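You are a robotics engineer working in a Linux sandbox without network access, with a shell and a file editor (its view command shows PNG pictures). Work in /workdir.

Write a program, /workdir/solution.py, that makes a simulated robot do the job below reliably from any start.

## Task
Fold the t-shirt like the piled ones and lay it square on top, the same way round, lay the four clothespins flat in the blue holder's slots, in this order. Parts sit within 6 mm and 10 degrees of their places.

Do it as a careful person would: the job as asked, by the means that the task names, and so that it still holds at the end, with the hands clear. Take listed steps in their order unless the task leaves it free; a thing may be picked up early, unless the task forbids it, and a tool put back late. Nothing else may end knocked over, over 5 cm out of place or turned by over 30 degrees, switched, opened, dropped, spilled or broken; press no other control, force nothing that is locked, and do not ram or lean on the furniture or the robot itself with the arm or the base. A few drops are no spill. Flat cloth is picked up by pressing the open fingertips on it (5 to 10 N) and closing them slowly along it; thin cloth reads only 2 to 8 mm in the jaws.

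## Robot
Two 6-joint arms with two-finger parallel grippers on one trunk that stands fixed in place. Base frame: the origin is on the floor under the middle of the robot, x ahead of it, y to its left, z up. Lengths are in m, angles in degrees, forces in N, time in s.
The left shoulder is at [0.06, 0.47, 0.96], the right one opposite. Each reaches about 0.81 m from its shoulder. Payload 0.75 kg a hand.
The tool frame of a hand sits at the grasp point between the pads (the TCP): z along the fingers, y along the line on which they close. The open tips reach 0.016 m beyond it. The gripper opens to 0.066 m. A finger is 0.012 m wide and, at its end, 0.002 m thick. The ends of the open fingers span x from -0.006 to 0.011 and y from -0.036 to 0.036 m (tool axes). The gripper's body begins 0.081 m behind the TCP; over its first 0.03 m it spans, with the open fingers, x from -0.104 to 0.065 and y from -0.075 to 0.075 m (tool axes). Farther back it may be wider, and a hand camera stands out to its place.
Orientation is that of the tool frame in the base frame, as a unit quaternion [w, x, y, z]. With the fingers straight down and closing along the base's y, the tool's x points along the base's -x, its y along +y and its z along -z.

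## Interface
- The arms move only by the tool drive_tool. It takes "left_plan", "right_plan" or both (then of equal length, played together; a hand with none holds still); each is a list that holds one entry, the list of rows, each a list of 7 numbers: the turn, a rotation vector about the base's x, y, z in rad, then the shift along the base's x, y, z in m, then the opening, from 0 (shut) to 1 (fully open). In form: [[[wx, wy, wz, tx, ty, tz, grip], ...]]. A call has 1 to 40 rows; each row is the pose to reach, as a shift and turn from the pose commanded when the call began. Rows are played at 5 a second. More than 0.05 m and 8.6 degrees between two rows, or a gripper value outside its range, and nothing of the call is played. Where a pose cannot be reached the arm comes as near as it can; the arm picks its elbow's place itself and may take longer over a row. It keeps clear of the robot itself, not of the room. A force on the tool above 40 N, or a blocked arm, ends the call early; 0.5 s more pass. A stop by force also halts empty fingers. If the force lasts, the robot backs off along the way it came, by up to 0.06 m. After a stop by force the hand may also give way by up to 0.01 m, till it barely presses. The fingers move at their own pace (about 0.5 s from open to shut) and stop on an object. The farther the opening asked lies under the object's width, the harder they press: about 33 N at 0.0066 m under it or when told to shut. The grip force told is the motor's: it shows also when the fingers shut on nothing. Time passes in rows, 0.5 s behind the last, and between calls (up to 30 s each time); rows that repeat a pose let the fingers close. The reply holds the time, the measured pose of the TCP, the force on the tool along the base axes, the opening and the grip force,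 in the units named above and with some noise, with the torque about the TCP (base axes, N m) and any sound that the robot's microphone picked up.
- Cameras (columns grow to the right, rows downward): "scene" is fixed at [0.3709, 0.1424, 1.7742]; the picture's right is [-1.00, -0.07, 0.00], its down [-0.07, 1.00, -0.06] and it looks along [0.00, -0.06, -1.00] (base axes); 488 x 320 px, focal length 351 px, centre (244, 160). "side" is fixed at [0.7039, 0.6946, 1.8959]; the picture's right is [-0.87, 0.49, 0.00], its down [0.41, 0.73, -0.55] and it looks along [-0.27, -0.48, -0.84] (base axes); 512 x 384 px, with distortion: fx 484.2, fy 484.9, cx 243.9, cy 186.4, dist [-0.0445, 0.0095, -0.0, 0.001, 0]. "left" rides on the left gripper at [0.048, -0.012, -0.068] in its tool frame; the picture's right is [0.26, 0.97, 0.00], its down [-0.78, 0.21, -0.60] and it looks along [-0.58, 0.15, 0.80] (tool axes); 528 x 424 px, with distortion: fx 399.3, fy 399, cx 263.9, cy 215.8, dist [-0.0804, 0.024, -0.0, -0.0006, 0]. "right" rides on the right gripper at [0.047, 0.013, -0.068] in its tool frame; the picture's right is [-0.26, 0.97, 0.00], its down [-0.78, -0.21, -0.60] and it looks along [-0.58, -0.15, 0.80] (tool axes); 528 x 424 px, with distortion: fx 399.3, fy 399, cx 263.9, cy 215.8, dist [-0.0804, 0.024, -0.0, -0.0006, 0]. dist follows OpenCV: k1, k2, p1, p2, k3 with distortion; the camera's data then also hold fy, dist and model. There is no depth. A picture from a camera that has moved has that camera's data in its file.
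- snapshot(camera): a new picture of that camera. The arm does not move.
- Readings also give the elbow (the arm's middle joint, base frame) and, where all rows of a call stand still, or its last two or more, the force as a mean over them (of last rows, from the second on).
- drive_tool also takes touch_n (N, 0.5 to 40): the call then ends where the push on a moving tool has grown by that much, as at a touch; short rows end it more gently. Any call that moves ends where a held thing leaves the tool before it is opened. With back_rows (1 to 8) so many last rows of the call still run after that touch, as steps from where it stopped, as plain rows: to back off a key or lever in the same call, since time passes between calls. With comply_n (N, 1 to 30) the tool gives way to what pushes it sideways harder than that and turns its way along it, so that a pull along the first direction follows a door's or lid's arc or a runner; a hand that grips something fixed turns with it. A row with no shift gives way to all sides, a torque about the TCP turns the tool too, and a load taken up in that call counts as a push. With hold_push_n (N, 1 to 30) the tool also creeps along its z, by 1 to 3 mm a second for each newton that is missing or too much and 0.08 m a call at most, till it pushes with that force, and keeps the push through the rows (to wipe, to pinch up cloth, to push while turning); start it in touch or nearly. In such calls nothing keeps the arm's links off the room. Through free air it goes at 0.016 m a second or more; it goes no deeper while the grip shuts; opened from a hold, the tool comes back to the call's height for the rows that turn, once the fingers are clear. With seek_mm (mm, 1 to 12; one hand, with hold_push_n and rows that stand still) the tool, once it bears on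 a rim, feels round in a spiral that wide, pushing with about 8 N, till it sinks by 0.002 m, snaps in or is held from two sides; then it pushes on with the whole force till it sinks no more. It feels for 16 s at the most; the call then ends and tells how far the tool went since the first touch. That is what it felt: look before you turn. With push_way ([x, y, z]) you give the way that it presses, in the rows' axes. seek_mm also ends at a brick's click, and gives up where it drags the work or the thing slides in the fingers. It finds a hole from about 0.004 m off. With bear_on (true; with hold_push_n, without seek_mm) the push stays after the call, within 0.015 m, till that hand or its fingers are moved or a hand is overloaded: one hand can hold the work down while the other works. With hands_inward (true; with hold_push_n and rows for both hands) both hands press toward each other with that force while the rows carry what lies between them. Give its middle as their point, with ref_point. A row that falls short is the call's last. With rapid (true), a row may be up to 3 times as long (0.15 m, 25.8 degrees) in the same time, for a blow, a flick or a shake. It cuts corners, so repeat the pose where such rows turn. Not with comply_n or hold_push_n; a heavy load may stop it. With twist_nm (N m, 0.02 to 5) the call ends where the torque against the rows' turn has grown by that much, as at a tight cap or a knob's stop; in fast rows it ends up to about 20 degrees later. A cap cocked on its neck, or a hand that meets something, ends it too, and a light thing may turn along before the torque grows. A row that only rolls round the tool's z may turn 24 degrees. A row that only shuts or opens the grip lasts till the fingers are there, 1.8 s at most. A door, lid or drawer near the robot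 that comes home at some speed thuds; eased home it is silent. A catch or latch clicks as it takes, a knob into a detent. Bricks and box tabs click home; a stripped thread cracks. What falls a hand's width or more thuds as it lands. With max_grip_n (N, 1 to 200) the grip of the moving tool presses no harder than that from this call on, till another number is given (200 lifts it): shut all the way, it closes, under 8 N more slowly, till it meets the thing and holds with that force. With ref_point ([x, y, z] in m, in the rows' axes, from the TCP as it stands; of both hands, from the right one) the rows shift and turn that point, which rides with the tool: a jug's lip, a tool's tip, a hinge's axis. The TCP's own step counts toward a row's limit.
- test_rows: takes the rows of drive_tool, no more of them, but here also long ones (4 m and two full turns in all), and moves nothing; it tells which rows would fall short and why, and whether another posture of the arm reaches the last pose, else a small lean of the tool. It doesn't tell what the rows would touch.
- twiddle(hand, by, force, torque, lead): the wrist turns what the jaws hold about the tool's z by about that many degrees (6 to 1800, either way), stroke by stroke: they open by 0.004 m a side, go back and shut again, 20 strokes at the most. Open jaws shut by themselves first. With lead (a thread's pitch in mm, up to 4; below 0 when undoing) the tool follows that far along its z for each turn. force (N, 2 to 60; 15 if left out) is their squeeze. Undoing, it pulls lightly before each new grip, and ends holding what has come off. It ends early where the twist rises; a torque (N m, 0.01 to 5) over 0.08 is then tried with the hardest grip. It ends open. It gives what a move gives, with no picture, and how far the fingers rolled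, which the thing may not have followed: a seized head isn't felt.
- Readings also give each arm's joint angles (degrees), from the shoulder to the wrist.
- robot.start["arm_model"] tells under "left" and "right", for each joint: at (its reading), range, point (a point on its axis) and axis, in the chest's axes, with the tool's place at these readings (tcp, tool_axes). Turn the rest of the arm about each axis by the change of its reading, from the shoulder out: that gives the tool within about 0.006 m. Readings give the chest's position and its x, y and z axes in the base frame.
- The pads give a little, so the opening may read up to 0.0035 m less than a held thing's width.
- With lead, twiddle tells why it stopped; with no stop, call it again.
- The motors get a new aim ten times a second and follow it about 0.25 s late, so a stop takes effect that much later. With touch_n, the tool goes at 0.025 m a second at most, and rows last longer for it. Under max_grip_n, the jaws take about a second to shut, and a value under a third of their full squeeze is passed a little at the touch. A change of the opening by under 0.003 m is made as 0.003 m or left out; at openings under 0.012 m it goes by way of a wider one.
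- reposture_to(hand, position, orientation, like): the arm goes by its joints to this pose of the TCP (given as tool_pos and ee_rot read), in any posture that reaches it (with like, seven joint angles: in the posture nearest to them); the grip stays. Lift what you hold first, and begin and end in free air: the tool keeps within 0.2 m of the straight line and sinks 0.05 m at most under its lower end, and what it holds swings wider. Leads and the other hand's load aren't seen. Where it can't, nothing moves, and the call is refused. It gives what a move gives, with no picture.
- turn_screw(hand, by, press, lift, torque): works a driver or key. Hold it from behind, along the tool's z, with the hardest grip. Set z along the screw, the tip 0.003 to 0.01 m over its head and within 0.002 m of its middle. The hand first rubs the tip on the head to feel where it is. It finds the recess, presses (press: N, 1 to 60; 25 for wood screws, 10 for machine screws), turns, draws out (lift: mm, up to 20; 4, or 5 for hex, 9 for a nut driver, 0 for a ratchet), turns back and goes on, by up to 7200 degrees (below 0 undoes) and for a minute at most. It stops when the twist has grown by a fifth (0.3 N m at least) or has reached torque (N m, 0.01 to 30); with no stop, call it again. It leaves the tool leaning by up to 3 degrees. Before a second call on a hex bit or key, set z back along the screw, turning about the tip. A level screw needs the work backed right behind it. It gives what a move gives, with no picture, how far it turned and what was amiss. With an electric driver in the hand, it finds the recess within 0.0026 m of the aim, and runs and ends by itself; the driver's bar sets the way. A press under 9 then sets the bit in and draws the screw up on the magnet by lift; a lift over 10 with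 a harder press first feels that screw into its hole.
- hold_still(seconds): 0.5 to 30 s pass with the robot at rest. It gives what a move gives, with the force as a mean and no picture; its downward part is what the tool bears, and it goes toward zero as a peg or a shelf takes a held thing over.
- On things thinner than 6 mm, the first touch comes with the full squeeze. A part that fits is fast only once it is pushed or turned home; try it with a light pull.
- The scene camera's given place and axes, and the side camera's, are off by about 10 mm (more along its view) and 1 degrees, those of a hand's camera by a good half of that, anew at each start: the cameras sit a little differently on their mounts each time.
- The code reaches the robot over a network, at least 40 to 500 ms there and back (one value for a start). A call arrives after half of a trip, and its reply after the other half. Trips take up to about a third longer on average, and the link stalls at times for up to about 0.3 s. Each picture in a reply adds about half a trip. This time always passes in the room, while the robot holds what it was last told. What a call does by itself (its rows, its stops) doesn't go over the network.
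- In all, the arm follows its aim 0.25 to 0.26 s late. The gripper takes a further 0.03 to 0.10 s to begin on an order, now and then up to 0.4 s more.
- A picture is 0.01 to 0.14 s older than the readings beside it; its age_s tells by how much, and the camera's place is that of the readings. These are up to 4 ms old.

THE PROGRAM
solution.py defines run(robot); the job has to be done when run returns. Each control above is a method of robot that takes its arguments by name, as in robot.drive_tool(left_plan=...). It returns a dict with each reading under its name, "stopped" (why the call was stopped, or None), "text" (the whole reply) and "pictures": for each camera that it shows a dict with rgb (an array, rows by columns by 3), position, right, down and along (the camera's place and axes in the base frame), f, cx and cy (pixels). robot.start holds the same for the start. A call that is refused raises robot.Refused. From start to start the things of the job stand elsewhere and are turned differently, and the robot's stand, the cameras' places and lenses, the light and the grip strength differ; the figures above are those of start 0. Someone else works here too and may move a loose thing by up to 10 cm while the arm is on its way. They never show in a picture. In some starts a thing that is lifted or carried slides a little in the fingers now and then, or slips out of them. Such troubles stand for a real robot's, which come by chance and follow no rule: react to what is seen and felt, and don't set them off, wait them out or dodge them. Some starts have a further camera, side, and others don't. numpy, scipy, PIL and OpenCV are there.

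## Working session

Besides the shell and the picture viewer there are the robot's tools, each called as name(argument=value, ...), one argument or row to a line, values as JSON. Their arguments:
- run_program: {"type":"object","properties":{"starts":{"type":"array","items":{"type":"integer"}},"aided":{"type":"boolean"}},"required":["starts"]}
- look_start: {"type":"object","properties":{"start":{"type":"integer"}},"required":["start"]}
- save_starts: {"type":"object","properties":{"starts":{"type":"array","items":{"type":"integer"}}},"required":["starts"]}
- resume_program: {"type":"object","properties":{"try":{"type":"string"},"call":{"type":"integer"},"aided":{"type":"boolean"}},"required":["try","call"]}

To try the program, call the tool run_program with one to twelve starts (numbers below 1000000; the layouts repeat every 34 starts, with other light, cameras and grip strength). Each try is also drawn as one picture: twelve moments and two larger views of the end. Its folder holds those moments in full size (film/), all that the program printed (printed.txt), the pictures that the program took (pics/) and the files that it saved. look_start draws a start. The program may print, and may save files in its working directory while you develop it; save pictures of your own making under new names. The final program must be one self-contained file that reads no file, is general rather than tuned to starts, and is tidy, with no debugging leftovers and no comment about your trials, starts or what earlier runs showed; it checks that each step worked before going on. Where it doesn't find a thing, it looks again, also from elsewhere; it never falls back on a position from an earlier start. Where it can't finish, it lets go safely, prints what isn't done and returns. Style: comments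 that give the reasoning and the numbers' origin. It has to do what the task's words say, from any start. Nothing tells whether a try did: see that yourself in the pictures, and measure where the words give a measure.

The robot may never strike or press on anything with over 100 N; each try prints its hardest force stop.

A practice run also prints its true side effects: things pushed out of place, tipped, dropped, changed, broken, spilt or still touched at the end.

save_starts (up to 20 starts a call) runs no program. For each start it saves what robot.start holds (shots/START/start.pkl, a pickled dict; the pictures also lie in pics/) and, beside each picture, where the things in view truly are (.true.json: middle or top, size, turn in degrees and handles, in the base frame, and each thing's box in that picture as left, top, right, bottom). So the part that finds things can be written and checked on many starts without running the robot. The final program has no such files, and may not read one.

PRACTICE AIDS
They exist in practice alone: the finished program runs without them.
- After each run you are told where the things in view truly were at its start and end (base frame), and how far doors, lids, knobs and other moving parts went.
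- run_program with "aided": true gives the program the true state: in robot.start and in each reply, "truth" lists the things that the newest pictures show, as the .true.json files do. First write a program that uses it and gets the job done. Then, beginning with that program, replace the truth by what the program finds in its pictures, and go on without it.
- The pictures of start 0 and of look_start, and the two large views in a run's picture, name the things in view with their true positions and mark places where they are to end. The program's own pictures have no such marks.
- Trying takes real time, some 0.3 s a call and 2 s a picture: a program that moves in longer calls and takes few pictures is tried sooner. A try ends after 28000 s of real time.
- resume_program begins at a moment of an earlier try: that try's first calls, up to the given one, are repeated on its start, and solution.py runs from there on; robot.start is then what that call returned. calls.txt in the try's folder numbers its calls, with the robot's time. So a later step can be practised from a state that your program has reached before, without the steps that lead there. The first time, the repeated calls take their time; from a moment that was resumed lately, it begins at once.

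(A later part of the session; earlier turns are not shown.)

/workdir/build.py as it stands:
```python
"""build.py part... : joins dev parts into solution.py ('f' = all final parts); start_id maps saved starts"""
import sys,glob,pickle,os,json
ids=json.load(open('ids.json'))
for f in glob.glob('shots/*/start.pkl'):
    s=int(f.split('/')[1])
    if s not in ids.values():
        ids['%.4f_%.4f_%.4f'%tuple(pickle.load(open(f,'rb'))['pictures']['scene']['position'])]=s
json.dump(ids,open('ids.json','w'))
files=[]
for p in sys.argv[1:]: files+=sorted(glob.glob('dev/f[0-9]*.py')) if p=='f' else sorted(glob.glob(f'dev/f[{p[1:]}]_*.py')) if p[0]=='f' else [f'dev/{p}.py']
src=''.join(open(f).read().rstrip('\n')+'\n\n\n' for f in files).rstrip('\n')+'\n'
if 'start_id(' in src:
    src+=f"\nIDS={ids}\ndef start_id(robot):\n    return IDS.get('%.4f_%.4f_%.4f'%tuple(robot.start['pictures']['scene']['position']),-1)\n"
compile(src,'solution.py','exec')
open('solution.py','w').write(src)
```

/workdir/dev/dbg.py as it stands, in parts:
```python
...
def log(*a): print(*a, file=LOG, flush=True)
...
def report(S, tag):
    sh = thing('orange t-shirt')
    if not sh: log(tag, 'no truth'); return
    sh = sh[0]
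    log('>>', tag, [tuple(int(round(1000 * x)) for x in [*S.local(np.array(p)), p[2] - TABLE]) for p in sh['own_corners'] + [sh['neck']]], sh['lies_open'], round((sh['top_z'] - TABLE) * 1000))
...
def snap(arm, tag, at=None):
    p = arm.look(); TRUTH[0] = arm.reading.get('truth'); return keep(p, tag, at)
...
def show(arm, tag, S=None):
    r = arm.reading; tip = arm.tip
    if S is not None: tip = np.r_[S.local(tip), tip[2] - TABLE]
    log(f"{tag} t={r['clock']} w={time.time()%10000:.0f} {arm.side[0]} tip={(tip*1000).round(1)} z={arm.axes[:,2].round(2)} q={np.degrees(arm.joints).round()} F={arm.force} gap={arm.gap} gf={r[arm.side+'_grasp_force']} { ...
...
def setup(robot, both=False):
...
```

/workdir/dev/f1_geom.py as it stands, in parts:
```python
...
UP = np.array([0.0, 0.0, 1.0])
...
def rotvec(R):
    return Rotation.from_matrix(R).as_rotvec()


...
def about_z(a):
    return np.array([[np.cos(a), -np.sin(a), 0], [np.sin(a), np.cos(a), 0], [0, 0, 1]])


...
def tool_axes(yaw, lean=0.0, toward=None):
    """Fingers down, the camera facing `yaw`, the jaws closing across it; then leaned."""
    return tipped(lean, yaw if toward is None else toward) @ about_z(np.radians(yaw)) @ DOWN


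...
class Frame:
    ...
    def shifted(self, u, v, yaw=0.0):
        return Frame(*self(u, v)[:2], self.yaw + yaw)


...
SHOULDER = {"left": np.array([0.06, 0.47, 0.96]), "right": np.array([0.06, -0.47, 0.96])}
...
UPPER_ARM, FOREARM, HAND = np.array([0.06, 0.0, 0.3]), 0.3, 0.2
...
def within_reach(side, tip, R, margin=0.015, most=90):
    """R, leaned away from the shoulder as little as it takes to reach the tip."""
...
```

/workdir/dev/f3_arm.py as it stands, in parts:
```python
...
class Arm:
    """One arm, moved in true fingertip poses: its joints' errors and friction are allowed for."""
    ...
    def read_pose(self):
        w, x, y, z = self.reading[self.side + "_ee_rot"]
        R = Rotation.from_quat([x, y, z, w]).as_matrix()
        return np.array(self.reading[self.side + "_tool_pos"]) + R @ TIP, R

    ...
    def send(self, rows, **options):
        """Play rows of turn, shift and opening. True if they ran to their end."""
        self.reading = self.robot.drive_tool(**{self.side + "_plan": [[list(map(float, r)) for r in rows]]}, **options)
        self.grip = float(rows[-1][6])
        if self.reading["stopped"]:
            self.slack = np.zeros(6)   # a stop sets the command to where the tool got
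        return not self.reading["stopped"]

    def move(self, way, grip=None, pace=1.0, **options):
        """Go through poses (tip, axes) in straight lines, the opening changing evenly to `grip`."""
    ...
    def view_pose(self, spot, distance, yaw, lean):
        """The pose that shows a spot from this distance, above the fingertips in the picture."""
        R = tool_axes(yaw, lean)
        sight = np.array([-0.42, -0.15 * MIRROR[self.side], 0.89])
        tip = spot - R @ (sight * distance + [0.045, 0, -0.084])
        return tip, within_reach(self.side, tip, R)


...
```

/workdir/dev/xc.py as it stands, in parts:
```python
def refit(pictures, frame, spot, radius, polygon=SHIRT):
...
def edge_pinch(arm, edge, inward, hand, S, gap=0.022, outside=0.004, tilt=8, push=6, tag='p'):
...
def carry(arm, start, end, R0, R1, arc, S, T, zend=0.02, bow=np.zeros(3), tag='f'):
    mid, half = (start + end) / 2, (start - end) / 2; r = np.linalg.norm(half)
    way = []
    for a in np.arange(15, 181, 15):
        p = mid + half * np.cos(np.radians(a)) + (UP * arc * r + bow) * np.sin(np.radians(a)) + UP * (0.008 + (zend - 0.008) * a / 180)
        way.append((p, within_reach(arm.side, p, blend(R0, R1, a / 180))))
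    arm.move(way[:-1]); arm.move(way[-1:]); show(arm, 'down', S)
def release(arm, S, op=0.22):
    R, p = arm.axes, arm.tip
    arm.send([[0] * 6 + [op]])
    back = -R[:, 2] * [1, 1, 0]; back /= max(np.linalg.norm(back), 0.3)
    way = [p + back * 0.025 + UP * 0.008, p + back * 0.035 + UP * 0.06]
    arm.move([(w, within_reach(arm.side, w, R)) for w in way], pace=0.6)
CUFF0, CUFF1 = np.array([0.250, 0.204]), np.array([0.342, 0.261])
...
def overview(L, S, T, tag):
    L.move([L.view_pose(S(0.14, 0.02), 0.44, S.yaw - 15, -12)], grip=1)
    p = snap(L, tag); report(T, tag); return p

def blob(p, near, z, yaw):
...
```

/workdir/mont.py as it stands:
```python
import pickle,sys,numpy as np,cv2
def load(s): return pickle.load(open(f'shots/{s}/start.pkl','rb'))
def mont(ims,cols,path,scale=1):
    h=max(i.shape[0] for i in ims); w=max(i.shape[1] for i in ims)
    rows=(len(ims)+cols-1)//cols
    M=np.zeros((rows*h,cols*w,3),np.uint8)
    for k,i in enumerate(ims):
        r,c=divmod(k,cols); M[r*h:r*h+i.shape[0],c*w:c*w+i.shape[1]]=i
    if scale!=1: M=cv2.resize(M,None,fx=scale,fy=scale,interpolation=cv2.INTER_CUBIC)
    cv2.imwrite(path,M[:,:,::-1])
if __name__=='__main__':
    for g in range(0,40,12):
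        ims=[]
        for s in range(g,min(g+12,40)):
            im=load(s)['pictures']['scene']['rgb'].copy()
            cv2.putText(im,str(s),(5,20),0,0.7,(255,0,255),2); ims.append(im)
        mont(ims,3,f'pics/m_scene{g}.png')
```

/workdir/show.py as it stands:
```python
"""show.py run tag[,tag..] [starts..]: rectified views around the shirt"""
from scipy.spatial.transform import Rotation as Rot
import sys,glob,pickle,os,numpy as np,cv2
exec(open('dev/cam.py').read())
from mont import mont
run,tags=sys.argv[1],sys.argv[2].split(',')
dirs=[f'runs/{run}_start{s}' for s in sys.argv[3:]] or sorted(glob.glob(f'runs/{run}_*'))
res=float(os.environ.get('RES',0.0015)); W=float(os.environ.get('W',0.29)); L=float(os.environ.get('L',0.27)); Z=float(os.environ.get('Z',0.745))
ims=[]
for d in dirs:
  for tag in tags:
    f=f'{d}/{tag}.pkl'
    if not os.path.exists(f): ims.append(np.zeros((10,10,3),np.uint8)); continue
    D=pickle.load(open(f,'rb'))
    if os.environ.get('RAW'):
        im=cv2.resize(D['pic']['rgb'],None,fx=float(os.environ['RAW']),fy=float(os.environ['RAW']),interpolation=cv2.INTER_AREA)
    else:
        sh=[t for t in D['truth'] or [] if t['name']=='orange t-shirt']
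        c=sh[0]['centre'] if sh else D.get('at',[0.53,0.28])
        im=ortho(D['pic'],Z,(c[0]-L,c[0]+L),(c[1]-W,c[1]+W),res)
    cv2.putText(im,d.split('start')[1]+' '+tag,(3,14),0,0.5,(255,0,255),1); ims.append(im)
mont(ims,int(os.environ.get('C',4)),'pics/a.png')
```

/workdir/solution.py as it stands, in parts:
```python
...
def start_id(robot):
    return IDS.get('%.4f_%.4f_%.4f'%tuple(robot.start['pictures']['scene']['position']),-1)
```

View /workdir/pics/a.png

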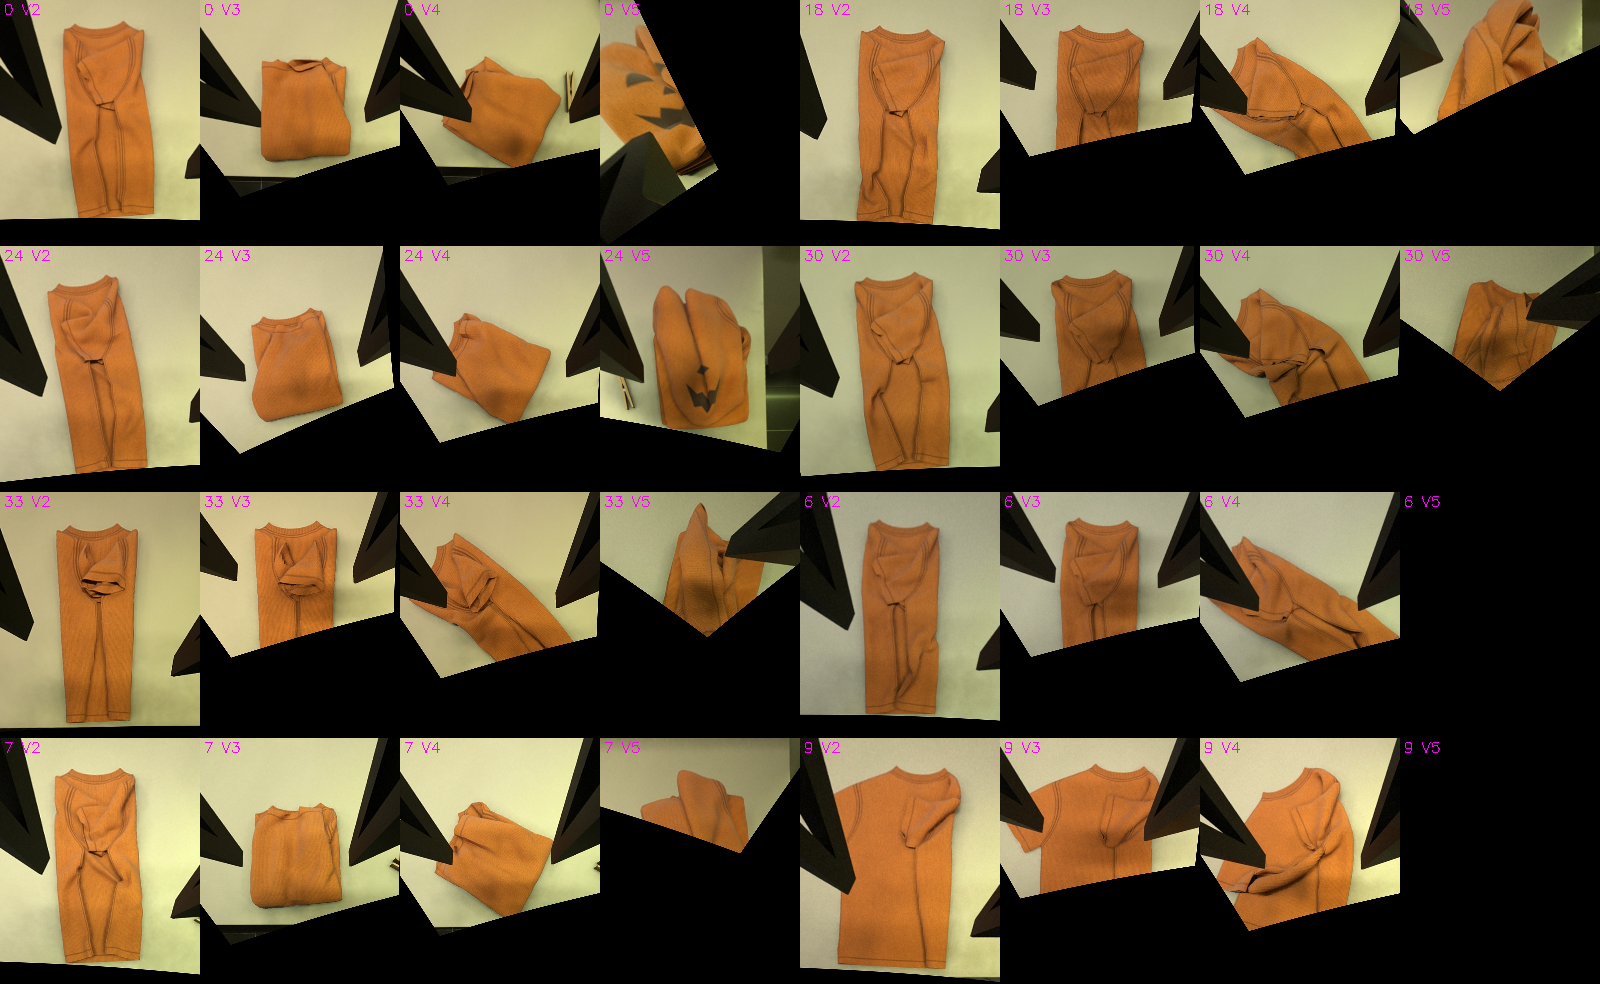

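```bash
cd /workdir && RAW=0.5 C=6 python3 show.py 011 s0,s2,hang,y1,y2,y3,y4,y5,V5 0 24; grep -e ^hover -e ^low runs/011_start33/log.txt | cut -c1-200; grep -i -e 'short' -e 'clear' runs/011_start33/calls.txt | head -3; head -c 600 runs/011_start33/calls.txt
```

```text
hover t=42.1 w=7998 l tip=[ 19.  159.6  12.6] z=[-0.01 -0.14 -0.99] q=[ 20.   5. 158.  28.  15.  -5.] F=[-0.2  0.  -2.5] gap=0.0215 gf=0.1 
low t=42.9 w=7999 l tip=[ 23.2 157.3  11.6] z=[ 0.01 -0.15 -0.99] q=[ 20.   6. 158.  32.  14.  -9.] F=[ 0.3 -0.9  1.8] gap=0.0215 gf=0.1 
hover t=55.8 w=8011 l tip=[271.5 192.3  11.7] z=[ 0.1  -0.09 -0.99] q=[  3.  28. 113.  10.  32.  43.] F=[-2.9  0.3  1.1] gap=0.0221 gf=0.1 
low t=56.7 w=8015 l tip=[274.6 191.6   6.4] z=[ 0.11 -0.1  -0.99] q=[  3.  29. 113.  11.  31.  42.] F=[-2.3  0.2  2.2] gap=0.0221 gf=0.1 
hover t=79.5 w=8091 l tip=[  20.5 -157.8   12.6] z=[-0.    0.15 -0.99] q=[69. 40. 89. -3. 58. 73.] F=[-1.2  1.3 -1.1] gap=0.0221 gf=0.0 
low t=80.4 w=8093 l tip=[  21.8 -160.7    9. ] z=[ 0.    0.13 -0.99] q=[69. 40. 89. -3. 56. 72.] F=[-0.2 -0.4  0.7] gap=0.0221 gf=0.0 
hover t=97.6 w=8135 l tip=[ 269.1 -189.7    8.6] z=[ 0.18  0.02 -0.98] q=[50. 62. 45. -9. 66. 12.] F=[ 6.2 -5.7 -1.7] gap=0.0218 gf=0.0 
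low t=98.5 w=8138 l tip=[ 268.9 -189.3    8.1] z=[ 0.19  0.02 -0.98] q=[50. 62. 45. -9. 66. 12.] F=[ 0.7 -0.8  2.3] gap=0.0218 gf=0.0 
hover t=128.6 w=8269 l tip=[-29.8  41.9  94.7] z=[-0.01  0.01 -1.  ] q=[ 63.  -4. 139.   1.  45. -27.] F=[-0.5 -1.5  0.7] gap=0.0261 gf=0.1 
low t=129.4 w=8271 l tip=[-29.8  41.9  94.7] z=[-0.01  0.01 -1.  ] q=[ 63.  -4. 139.   1.  45. -27.] F=[ 1.1 -0.8 -0.1] gap=0.0261 gf=0.1 
1 1.4 s drive_tool
2 1.6 s snapshot
3 4.0 s drive_tool
4 4.2 s snapshot
5 6.4 s drive_tool
6 6.5 s snapshot
7 9.9 s drive_tool
8 10.1 s snapshot
9 13.4 s drive_tool
10 13.6 s snapshot
11 15.9 s drive_tool
12 16.1 s snapshot
13 19.4 s drive_tool
14 22.0 s drive_tool
15 22.2 s snapshot
16 24.4 s drive_tool
17 24.6 s snapshot
18 26.8 s drive_tool
19 26.9 s snapshot
20 29.3 s drive_tool
21 29.5 s snapshot
22 34.4 s drive_tool
23 39.2 s drive_tool
24 40.3 s drive_tool
25 41.2 s drive_tool
26 42.1 s drive_tool
27 42.9 s drive_tool
28 43.8 s drive_tool
29 46.7 s drive_tool
30 47.5 s drive_tool
31 48.
```

View /workdir/pics/a.png

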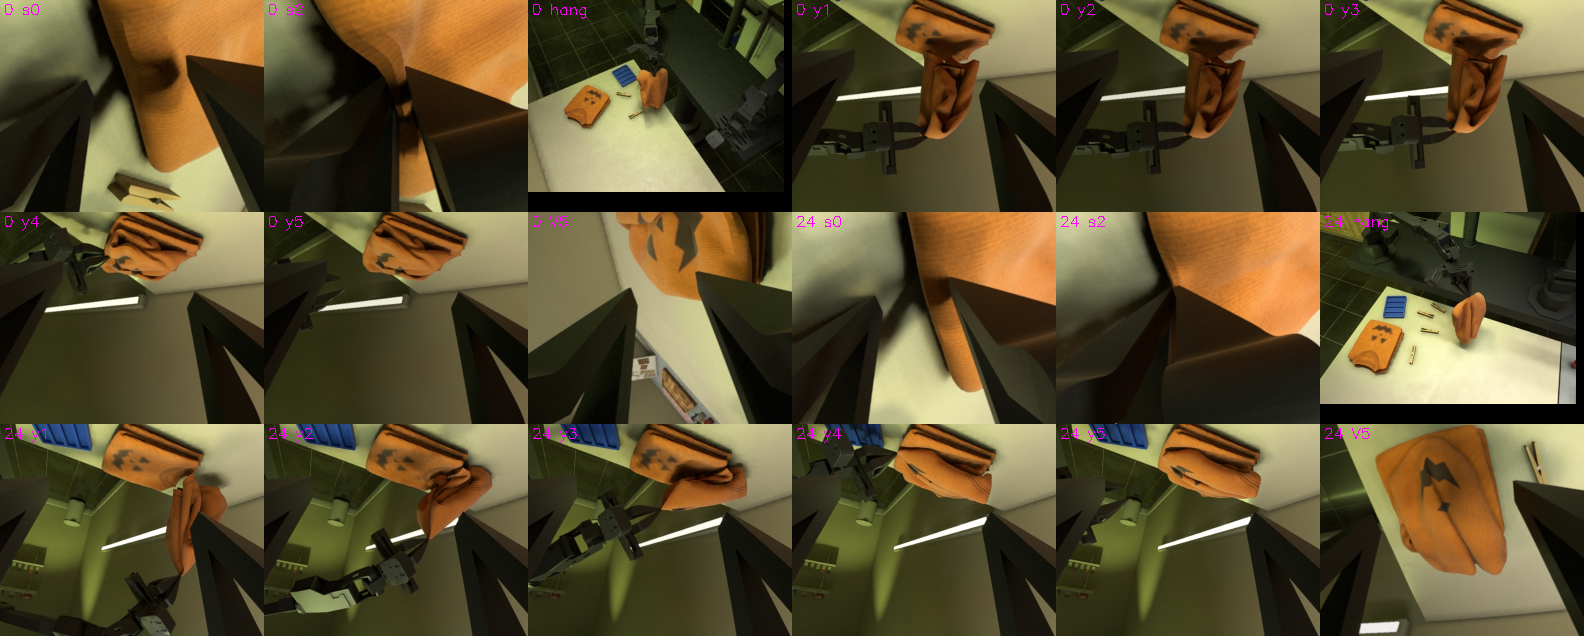

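```bash
cd /workdir
python3 - <<'E'
s=open('/workdir/dev/xc.py').read()
s+='''
def fold_side(L, S, T, sg, s, du, F, arc, zend, tag, slack=0.012, tn=32, bow=0.0):
    u, w = CUFF0 + s * (CUFF1 - CUFF0)
    L.move([L.view_pose(S(u - 0.01, sg * (w - 0.01)), 0.22, S.yaw + sg * 32, 0)], grip=1)
    C = refit([snap(L, tag + 'v')], S, (u, sg * w), 0.075); report(T, tag + 'v')
    R0 = edge_pinch(L, C(u, sg * w), C.yaw + sg * (32 - 90), sg, S)
    R1 = tool_axes(S.yaw - sg * tn, 45, S.yaw - sg * tn + sg * 90)
    u1, w1 = u + 0.527 * 0.008, w - 0.85 * 0.008
    carry(L, C(u1, sg * w1), S(u1 + du, sg * (2 * F - w1 + slack)), R0, R1, arc, S, T, zend=zend, bow=S.u * bow)
    release(L, S)
def slide(arm, c0, c1, yaw, dyaw, S, push=4, z=0.012):
    R = within_reach(arm.side, c0, tool_axes(yaw))
    arm.move([(c0 + UP * (z + 0.05), R)], grip=1); arm.move([(c0 + UP * z, R)])
    arm.send([[0] * 6 + [1]] * 5, hold_push_n=push, push_way=[0, 0, -1]); show(arm, 'press', S)
    t = arm.tip; end = t + (c1 - c0) * [1, 1, 0]; n = int(abs(dyaw) // 20) + 1
    arm.move([(t + (end - t) * k / n, about_z(np.radians(dyaw * k / n)) @ arm.axes) for k in range(1, n + 1)], pace=0.5, hold_push_n=push, push_way=[0, 0, -1]); show(arm, 'slid', S)
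    arm.move([(arm.tip + UP * 0.06, arm.axes)])
'''
open('/workdir/dev/xc.py','w').write(s)
s=open('/workdir/dev/dbg.py').read()
s+='''
_move = Arm.move
def _checked(self, way, *a, **k):
    ok = _move(self, way, *a, **k)
    miss = np.linalg.norm(self.tip - way[-1][0])
    extra = [l for l in self.reading['text'].split('\\n') if ':' not in l[:32] and 'joints allow' not in l and 'as much as was asked' not in l]
    if miss > 0.02 or not ok: log('   SHORT', self.side, round(miss, 3), way[-1][0].round(3), self.reading['stopped'], ' | '.join(extra)[:300], [l for l in self.reading['text'].split('\\n') if 'short' in l][:1])
    return ok
Arm.move = _checked
'''
open('/workdir/dev/dbg.py','w').write(s)
E
cat > dev/x4.py <<'E'
V = {  # s, du, arc, bow
 9:  (0.4, 0.015, 0.6, 0),
 18: (0.4, 0.025, 0.6, 0),
 33: (0.4, 0.015, 0.4, 0),
 30: (0.4, 0.030, 0.4, 0),
 6:  (0.4, 0.015, 0.8, 0),
 24: (0.2, 0.020, 0.6, 0),
 7:  (0.6, 0.015, 0.5, 0),
 0:  (0.4, 0.010, 0.5, 0.025),
}
def run(robot):
    L, _, S, T = setup(robot)
    v = V[start_id(robot)]; log(v); s, du, arc, bow = v; F = 0.093
    fold_side(L, S, T, 1, s, du, F, arc, 0.022, 'l', bow=bow); overview(L, S, T, 'V1')
    d = 0.0
    while np.linalg.norm((S(0.29, -0.225 + d) - SHOULDER['left'])[:2]) > 0.66: d += 0.01
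    log('drag', d)
    if d > 0.015:
        slide(L, S(0.2, 0.06), S(0.2, 0.06 + d), S.yaw - 90, 0, S); S = S.shifted(0, d)
        S = refit([overview(L, S, T, 'V1b')], S, (0.22, -0.2), 0.25)
    fold_side(L, S, T, -1, s, du, F, arc, 0.03, 'r', bow=bow)
    blob(overview(L, S, T, 'V2'), S(0.22, 0), 0.006, S.yaw)
    if start_id(robot) in (33, 9):
        L.move([(np.array([0.35, 0.35, 0.9]), tool_axes(0))]); p0, R0 = L.read_pose()
        for yaw in (-90, 90, 0):
            for x in (0.18, 0.21, 0.24, 0.27, 0.3):
                out = []
                for y in (0.1, 0.2, 0.3, 0.4):
                    R = tool_axes(yaw); r = robot.test_rows(left_plan=[[[*map(float, rotvec(R @ R0.T)), *map(float, np.array([x, y, 0.76]) - p0), 0.4]]])
                    out.append(r['text'][:230])
                log('T', yaw, x, out)
E
python3 build.py f dbg xc x4
```

```text
(no output)
```

run_program(
  starts=[9,18,33,30,6,24,7,0],
  aided=true,
)

```text
start 9: the program ran to its end; ended at 104 s after 107 calls; force stops 0; side effects: none; picture: runs/012_start9/film.png
truly, at the start (base frame, m): orange t-shirt middle [0.452, 0.281, 0.742], its own corners (two of the hem, then the upper outer ends) [[0.214, 0.124, 0.742], [0.228, 0.457, 0.742], [0.577, 0.528, 0.743], [0.556, 0.024, 0.743]], the middle of its top edge [0.655, 0.273, 0.742], 100% lying open; blue holder middle [0.286, -0.257, 0.746], turned -179.0 degrees; clothespin middle [0.271, 0.03, 0.748], turned 84.0 degrees; clothespin middle [0.253, -0.106, 0.748], turned -101.0 degrees; clothespin middle [0.33, -0.106, 0.748], turned 127.0 degrees; clothespin middle [0.439, 0.002, 0.748], turned 161.0 degrees; folded orange t-shirt middle [0.508, -0.198, 0.771], turned -87.0 degrees; folded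 orange t-shirt middle [0.519, -0.192, 0.75], turned -89.0 degrees
truly, at the end (base frame, m): orange t-shirt middle [0.45, 0.282, 0.747], its own corners (two of the hem, then the upper outer ends) [[0.222, 0.211, 0.747], [0.231, 0.372, 0.746], [0.571, 0.232, 0.745], [0.557, 0.33, 0.775]], the middle of its top edge [0.649, 0.272, 0.742], 55% lying open; blue holder middle [0.286, -0.257, 0.746], turned -179.0 degrees; clothespin middle [0.271, 0.03, 0.748], turned 84.0 degrees; clothespin middle [0.253, -0.106, 0.748], turned -101.0 degrees; clothespin middle [0.33, -0.106, 0.748], turned 127.0 degrees; clothespin middle [0.439, 0.002, 0.748], turned 161.0 degrees; folded orange t-shirt middle [0.508, -0.198, 0.771], turned -87.0 degrees; folded orange t-shirt middle [0.519, -0.192, 0.75], turned -89.0 degrees

start 18: the program ran to its end; ended at 73 s after 46 calls; force stops 0; side effects: none; picture: runs/012_start18/film.png
truly, at the start (base frame, m): orange t-shirt middle [0.47, 0.326, 0.742], its own corners (two of the hem, then the upper outer ends) [[0.23, 0.172, 0.742], [0.248, 0.505, 0.742], [0.599, 0.571, 0.743], [0.571, 0.068, 0.743]], the middle of its top edge [0.672, 0.315, 0.742], 100% lying open; blue holder middle [0.283, -0.195, 0.746], turned -92.0 degrees; clothespin middle [0.401, -0.199, 0.748], turned -113.0 degrees; clothespin middle [0.281, 0.02, 0.748], turned -68.0 degrees; clothespin middle [0.348, -0.021, 0.748], turned 95.0 degrees; clothespin middle [0.399, 0.018, 0.748], turned -74.0 degrees; folded orange t-shirt middle [0.584, -0.099, 0.771], turned -115.0 degrees; folded orange t-shirt middle [0.593, -0.094, 0.75], turned -117.0 degrees
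truly, at the end (base frame, m): orange t-shirt middle [0.469, 0.322, 0.748], its own corners (two of the hem, then the upper outer ends) [[0.24, 0.252, 0.747], [0.255, 0.407, 0.754], [0.589, 0.274, 0.752], [0.527, 0.298, 0.774]], the middle of its top edge [0.669, 0.324, 0.742], 54% lying open; blue holder middle [0.283, -0.195, 0.746], turned -92.0 degrees; clothespin middle [0.401, -0.199, 0.748], turned -113.0 degrees; clothespin middle [0.281, 0.02, 0.748], turned -68.0 degrees; clothespin middle [0.348, -0.021, 0.748], turned 95.0 degrees; clothespin middle [0.399, 0.018, 0.748], turned -74.0 degrees; folded orange t-shirt middle [0.584, -0.099, 0.771], turned -115.0 degrees; folded orange t-shirt middle [0.593, -0.094, 0.75], turned -117.0 degrees

start 33: the program ran to its end; ended at 77 s after 100 calls; force stops 0; side effects: none; picture: runs/012_start33/film.png
truly, at the start (base frame, m): orange t-shirt middle [0.438, 0.225, 0.742], its own corners (two of the hem, then the upper outer ends) [[0.209, 0.056, 0.742], [0.204, 0.389, 0.742], [0.55, 0.479, 0.743], [0.556, -0.023, 0.743]], the middle of its top edge [0.641, 0.228, 0.742], 100% lying open; blue holder middle [0.286, -0.255, 0.746], turned -79.0 degrees; clothespin middle [0.251, -0.063, 0.748], turned 94.0 degrees; clothespin middle [0.302, -0.114, 0.748], turned -94.0 degrees; clothespin middle [0.354, -0.117, 0.748], turned 87.0 degrees; clothespin middle [0.411, -0.098, 0.748], turned -64.0 degrees; folded orange t-shirt middle [0.604, -0.144, 0.771], turned -105.0 degrees; folded orange t-shirt middle [0.614, -0.143, 0.75], turned -107.0 degrees
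truly, at the end (base frame, m): orange t-shirt middle [0.436, 0.223, 0.748], its own corners (two of the hem, then the upper outer ends) [[0.212, 0.139, 0.747], [0.211, 0.311, 0.748], [0.542, 0.188, 0.76], [0.559, 0.25, 0.75]], the middle of its top edge [0.637, 0.228, 0.742], 55% lying open; blue holder middle [0.286, -0.255, 0.746], turned -79.0 degrees; clothespin middle [0.251, -0.063, 0.748], turned 94.0 degrees; clothespin middle [0.302, -0.114, 0.748], turned -94.0 degrees; clothespin middle [0.354, -0.117, 0.748], turned 87.0 degrees; clothespin middle [0.411, -0.098, 0.748], turned -64.0 degrees; mustard pot middle [0.297, 0.629, 0.757], turned 90.0 degrees; folded orange t-shirt middle [0.604, -0.144, 0.771], turned -105.0 degrees; salt pot middle [0.332, 0.684, 0.768], turned 90.0 degrees; folded orange t-shirt middle [0.614, -0.143, 0.75], turned -107.0 degrees; pepper pot middle [0.257, 0.684, 0.768], turned 90.0 degrees; egg spoon middle [0.294, 0.736, 0.748], turned -88.0 degrees

start 30: the program ran to its end; ended at 68 s after 46 calls; force stops 0; side effects: none; picture: runs/012_start30/film.png
truly, at the start (base frame, m): orange t-shirt middle [0.497, 0.295, 0.742], its own corners (two of the hem, then the upper outer ends) [[0.271, 0.121, 0.742], [0.26, 0.454, 0.742], [0.603, 0.552, 0.743], [0.621, 0.047, 0.743]], the middle of its top edge [0.7, 0.303, 0.742], 100% lying open; blue holder middle [0.283, -0.248, 0.746], turned 13.0 degrees; clothespin middle [0.373, -0.021, 0.748], turned 61.0 degrees; clothespin middle [0.281, -0.11, 0.748], turned -83.0 degrees; clothespin middle [0.265, -0.026, 0.748], turned 180.0 degrees; clothespin middle [0.377, -0.097, 0.748], turned 11.0 degrees; folded orange t-shirt middle [0.59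, -0.137, 0.771], turned -105.0 degrees; folded orange t-shirt middle [0.599, -0.137, 0.75], turned -108.0 degrees
truly, at the end (base frame, m): orange t-shirt middle [0.498, 0.298, 0.748], its own corners (two of the hem, then the upper outer ends) [[0.276, 0.232, 0.747], [0.281, 0.351, 0.756], [0.623, 0.296, 0.764], [0.618, 0.351, 0.763]], the middle of its top edge [0.692, 0.311, 0.742], 50% lying open; blue holder middle [0.283, -0.248, 0.746], turned 13.0 degrees; clothespin middle [0.373, -0.021, 0.748], turned 61.0 degrees; clothespin middle [0.281, -0.11, 0.748], turned -83.0 degrees; clothespin middle [0.265, -0.026, 0.748], turned 180.0 degrees; clothespin middle [0.377, -0.097, 0.748], turned 11.0 degrees; folded orange t-shirt middle [0.59, -0.137, 0.771], turned -105.0 degrees; folded orange t-shirt middle [0.599, -0.137, 0.75], turned -108.0 degrees

start 6: the program ran to its end; ended at 98 s after 49 calls; force stops 0; side effects: none; picture: runs/012_start6/film.png
truly, at the start (base frame, m): orange t-shirt middle [0.494, 0.239, 0.742], its own corners (two of the hem, then the upper outer ends) [[0.255, 0.083, 0.742], [0.271, 0.416, 0.742], [0.621, 0.485, 0.743], [0.597, -0.019, 0.743]], the middle of its top edge [0.697, 0.229, 0.742], 100% lying open; blue holder middle [0.322, -0.287, 0.746], turned 168.0 degrees; clothespin middle [0.298, -0.042, 0.748], turned -112.0 degrees; clothespin middle [0.266, -0.176, 0.748], turned -16.0 degrees; clothespin middle [0.41, -0.047, 0.748], turned 104.0 degrees; clothespin middle [0.344, -0.157, 0.748], turned -94.0 degrees; folded orange t-shirt middle [0.603, -0.251, 0.771], turned -79.0 degrees; folded orange t-shirt middle [0.614, -0.238, 0.75], turned -82.0 degrees
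truly, at the end (base frame, m): orange t-shirt middle [0.492, 0.252, 0.748], its own corners (two of the hem, then the upper outer ends) [[0.257, 0.18, 0.746], [0.276, 0.345, 0.747], [0.567, 0.21, 0.745], [0.612, 0.279, 0.76]], the middle of its top edge [0.693, 0.234, 0.742], 54% lying open; blue holder middle [0.322, -0.287, 0.746], turned 168.0 degrees; clothespin middle [0.298, -0.042, 0.748], turned -112.0 degrees; clothespin middle [0.266, -0.176, 0.748], turned -16.0 degrees; clothespin middle [0.41, -0.047, 0.748], turned 104.0 degrees; clothespin middle [0.344, -0.157, 0.748], turned -94.0 degrees; folded orange t-shirt middle [0.603, -0.251, 0.771], turned -79.0 degrees; folded orange t-shirt middle [0.614, -0.238, 0.75], turned -82.0 degrees

start 24: the program ran to its end; ended at 75 s after 45 calls; force stops 0; side effects: none; picture: runs/012_start24/film.png
truly, at the start (base frame, m): orange t-shirt middle [0.503, 0.28, 0.742], its own corners (two of the hem, then the upper outer ends) [[0.286, 0.094, 0.742], [0.258, 0.426, 0.742], [0.596, 0.541, 0.743], [0.639, 0.038, 0.743]], the middle of its top edge [0.705, 0.297, 0.742], 100% lying open; blue holder middle [0.308, -0.233, 0.746], turned 22.0 degrees; clothespin middle [0.234, -0.026, 0.748], turned 75.0 degrees; clothespin middle [0.293, -0.071, 0.748], turned -89.0 degrees; clothespin middle [0.37, -0.014, 0.748], turned 102.0 degrees; clothespin middle [0.503, -0.037, 0.748], turned 16.0 degrees; folded orange t-shirt middle [0.527, -0.201, 0.771], turned -86.0 degrees; folded orange t-shirt middle [0.54, -0.195, 0.75], turned -88.0 degrees
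truly, at the end (base frame, m): orange t-shirt middle [0.499, 0.278, 0.749], its own corners (two of the hem, then the upper outer ends) [[0.285, 0.182, 0.747], [0.276, 0.338, 0.746], [0.546, 0.318, 0.76], [0.542, 0.234, 0.77]], the middle of its top edge [0.701, 0.294, 0.742], 54% lying open; blue holder middle [0.308, -0.233, 0.746], turned 22.0 degrees; clothespin middle [0.234, -0.026, 0.748], turned 75.0 degrees; clothespin middle [0.293, -0.071, 0.748], turned -89.0 degrees; clothespin middle [0.37, -0.014, 0.748], turned 102.0 degrees; clothespin middle [0.503, -0.037, 0.748], turned 16.0 degrees; folded orange t-shirt middle [0.527, -0.201, 0.771], turned -86.0 degrees; folded orange t-shirt middle [0.54, -0.195, 0.75], turned -88.0 degrees

start 7: the program ran to its end; ended at 92 s after 52 calls; force stops 0; side effects: none; picture: runs/012_start7/film.png
truly, at the start (base frame, m): orange t-shirt middle [0.591, 0.224, 0.742], its own corners (two of the hem, then the upper outer ends) [[0.344, 0.081, 0.742], [0.377, 0.413, 0.742], [0.73, 0.464, 0.743], [0.681, -0.038, 0.743]], the middle of its top edge [0.793, 0.205, 0.742], 100% lying open; blue holder middle [0.397, -0.291, 0.746], turned -90.0 degrees; clothespin middle [0.339, -0.139, 0.748], turned -91.0 degrees; clothespin middle [0.411, -0.025, 0.748], turned -121.0 degrees; clothespin middle [0.502, -0.282, 0.748], turned -96.0 degrees; clothespin middle [0.492, -0.131, 0.748], turned -128.0 degrees; folded orange t-shirt middle [0.732, -0.201, 0.771], turned -84.0 degrees
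truly, at the end (base frame, m): orange t-shirt middle [0.594, 0.379, 0.748], its own corners (two of the hem, then the upper outer ends) [[0.362, 0.324, 0.747], [0.391, 0.475, 0.747], [0.693, 0.341, 0.758], [0.719, 0.42, 0.755]], the middle of its top edge [0.79, 0.354, 0.742], 49% lying open; blue holder middle [0.397, -0.291, 0.746], turned -90.0 degrees; clothespin middle [0.339, -0.139, 0.748], turned -91.0 degrees; clothespin middle [0.411, -0.025, 0.748], turned -121.0 degrees; clothespin middle [0.502, -0.282, 0.748], turned -96.0 degrees; clothespin middle [0.492, -0.131, 0.748], turned -128.0 degrees; mustard pot middle [0.397, 0.579, 0.757], turned 90.0 degrees; salt pot middle [0.432, 0.634, 0.768], turned 90.0 degrees; pepper pot middle [0.357, 0.634, 0.768], turned 90.0 degrees; folded orange t-shirt middle [0.732, -0.201, 0.771], turned -84.0 degrees

start 0: the program ran to its end; ended at 80 s after 49 calls; force stops 0; side effects: none; picture: runs/012_start0/film.png
truly, at the start (base frame, m): orange t-shirt middle [0.581, 0.391, 0.742], its own corners (two of the hem, then the upper outer ends) [[0.353, 0.22, 0.742], [0.346, 0.553, 0.742], [0.691, 0.646, 0.743], [0.701, 0.141, 0.743]], the middle of its top edge [0.784, 0.395, 0.742], 100% lying open; blue holder middle [0.405, -0.156, 0.746], turned -85.0 degrees; clothespin middle [0.363, -0.016, 0.748], turned 87.0 degrees; clothespin middle [0.309, -0.093, 0.748], turned 89.0 degrees; clothespin middle [0.469, -0.035, 0.748], turned 138.0 degrees; clothespin middle [0.467, 0.111, 0.748], turned -178.0 degrees; folded orange t-shirt middle [0.677, -0.062, 0.771], turned -59.0 degrees; folded orange t-shirt middle [0.682, -0.057, 0.75], turned -61.0 degrees
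truly, at the end (base frame, m): orange t-shirt middle [0.57, 0.42, 0.747], its own corners (two of the hem, then the upper outer ends) [[0.337, 0.361, 0.746], [0.35, 0.495, 0.747], [0.669, 0.396, 0.754], [0.682, 0.467, 0.757]], the middle of its top edge [0.768, 0.405, 0.742], 54% lying open; blue holder middle [0.405, -0.156, 0.746], turned -85.0 degrees; clothespin middle [0.363, -0.016, 0.748], turned 87.0 degrees; clothespin middle [0.309, -0.093, 0.748], turned 89.0 degrees; clothespin middle [0.469, -0.035, 0.748], turned 138.0 degrees; clothespin middle [0.467, 0.111, 0.748], turned -178.0 degrees; folded orange t-shirt middle [0.677, -0.062, 0.771], turned -59.0 degrees; folded orange t-shirt middle [0.682, -0.057, 0.75], turned -61.0 degrees
```

```bash
cd /workdir && grep -e '>> V' -e blob -e drag -e SHORT runs/012_*/log.txt | sed 's/runs.012_start//; s/.log.txt//; s/t=.* [lr] tip/tip/; s/z=.*gap=/gap=/' | cut -c1-230; grep -h '^T' runs/012_start33/log.txt | head -3 | cut -c1-900; C=8 RES=0.002 W=0.2 L=0.27 python3 show.py 012 V1,V2
```

```text
0:>> V1 [(-8, -159, 2), (6, 66, 7), (329, -63, 17), (333, -255, 2), (419, -8, 2)] 0.77 22
0:drag 0.04
0:>> V1b [(-12, -118, 2), (3, 107, 7), (323, -30, 18), (312, -226, 2), (419, 19, 2)] 0.79 22
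0:>> V2 [(-13, -25, 6), (3, 108, 7), (320, 3, 14), (334, 74, 17), (419, 10, 2)] 0.54 25
0:  blob [0.358 0.418 0.74 ] -4.0 len 0.442 wid 0.204 fill 0.89
18:>> V1 [(2, -167, 2), (12, 69, 14), (353, -47, 9), (352, -245, 2), (430, 11, 2)] 0.78 30
18:drag 0.0
18:>> V2 [(6, -86, 7), (12, 69, 14), (353, -45, 12), (290, -25, 34), (430, 9, 2)] 0.54 42
18:  blob [0.239 0.331 0.74 ] -0.3 len 0.44 wid 0.195 fill 0.91
24:>> V1 [(2, -166, 2), (9, 80, 6), (277, 35, 28), (349, -247, 2), (431, 8, 2)] 0.8 35
24:drag 0.0
24:>> V2 [(6, -79, 7), (11, 77, 6), (278, 34, 20), (267, -49, 30), (430, -3, 2)] 0.54 43
24:  blob [0.265 0.258 0.74 ] 4.8 len 0.436 wid 0.19 fill 0.93
30:>> V1 [(2, -167, 2), (16, 64, 18), (362, -36, 9), (351, -246, 2), (431, 9, 2)] 0.77 27
30:drag 0.0
30:>> V2 [(9, -56, 7), (18, 63, 16), (358, -4, 24), (355, 51, 23), (427, 8, 2)] 0.5 32
30:  blob [0.267 0.287 0.74 ] 0.6 len 0.432 wid 0.19 fill 0.87
33:>> V1 [(4, -166, 2), (5, 88, 8), (338, -51, 14), (350, -242, 3), (431, 12, 2)] 0.79 25
33:drag 0.0
33:>> V2 [(4, -84, 7), (6, 88, 8), (335, -39, 20), (353, 23, 10), (431, 0, 2)] 0.55 37
33:  blob [0.2   0.222 0.74 ] 0.4 len 0.438 wid 0.2 fill 0.9
6:>> V1 [(3, -165, 2), (5, 81, 7), (306, -31, 5), (351, -245, 2), (431, 10, 2)] 0.8 25
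6:drag 0.02
6:>> V1b [(6, -148, 2), (7, 95, 7), (304, -18, 5), (339, -235, 2), (432, 17, 2)] 0.8 25
6:>> V2 [(-3, -70, 6), (8, 96, 7), (306, -25, 5), (347, 46, 20), (430, 5, 2)] 0.54 49
6:  blob [0.261 0.252 0.74 ] -6.2 len 0.437 wid 0.21 fill 0.85
7:   SHORT left 0.034 [0.679 0.191 0.762] None left hand out of reach, approached as far as the arm can: row 1 (row 1: joint 2 at its end (1 is at the shoulder); short by 0.013 m and 5.0 degrees) ['left hand out of reach, approach
7:>> V1 [(-5, -164, 2), (11, 73, 7), (337, -67, 17), (339, -247, 2), (420, 2, 2)] 0.76 26
7:drag 0.16
7:>> V1b [(-5, -8, 2), (8, 230, 7), (331, 90, 17), (328, -95, 2), (417, 157, 2)] 0.76 26
7:>> V2 [(-6, 77, 7), (8, 230, 7), (322, 126, 18), (340, 207, 15), (417, 148, 2)] 0.49 43
7:  blob [0.364 0.401 0.74 ] -5.3 len 0.437 wid 0.183 fill 0.89
9:>> V1 [(2, -167, 2), (7, 82, 6), (355, -39, 7), (350, -246, 2), (430, 9, 2)] 0.8 33
9:drag 0.0
9:>> V2 [(4, -79, 7), (7, 82, 6), (352, -44, 5), (334, 53, 35), (428, -1, 2)] 0.55 35
9:  blob [0.213 0.286 0.74 ] -3.0 len 0.438 wid 0.196 fill 0.92
T -90 0.18 ["left hand would fall short: row 1 (row 1: the arm would meet the robot's body; short by 0.088 m and 24.0 degrees; no clear posture reaches the last pose from here)", "left hand would fall short: row 1 (row 1: the arm would meet the robot's body; short by 0.071 m and 24.0 degrees; no clear posture reaches the last pose from here)", "left hand would fall short: row 1 (row 1: the arm would meet the robot's body; short by 0.061 m and 24.0 degrees; no clear posture reaches the last pose from here)", "left hand would fall short: row 1 (row 1: the arm would meet the robot's body; short by 0.061 m and 24.0 degrees; no clear posture reaches the last pose from here)"]
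T -90 0.21 ["left hand would fall short: row 1 (row 1: the arm would meet the robot's body; short by 0.051 m and 14.0 degrees; no clear posture reaches the last pose from here)", "left hand would fall short: row 1 (row 1: the arm would meet the robot's body; short by 0.04 m and 14.0 degrees; no clear posture reaches the last pose from here)", "left hand would fall short: row 1 (row 1: the arm would meet the robot's body; short by 0.034 m and 14.0 degrees; no clear posture reaches the last pose from here)", "left hand would fall short: row 1 (row 1: the arm would meet the robot's body; short by 0.034 m and 14.0 degrees; no clear posture reaches the last pose from here)"]
T -90 0.24 ['every row is in reach', 'every row is in reach', 'every row is in reach', 'every row is in reach']
```

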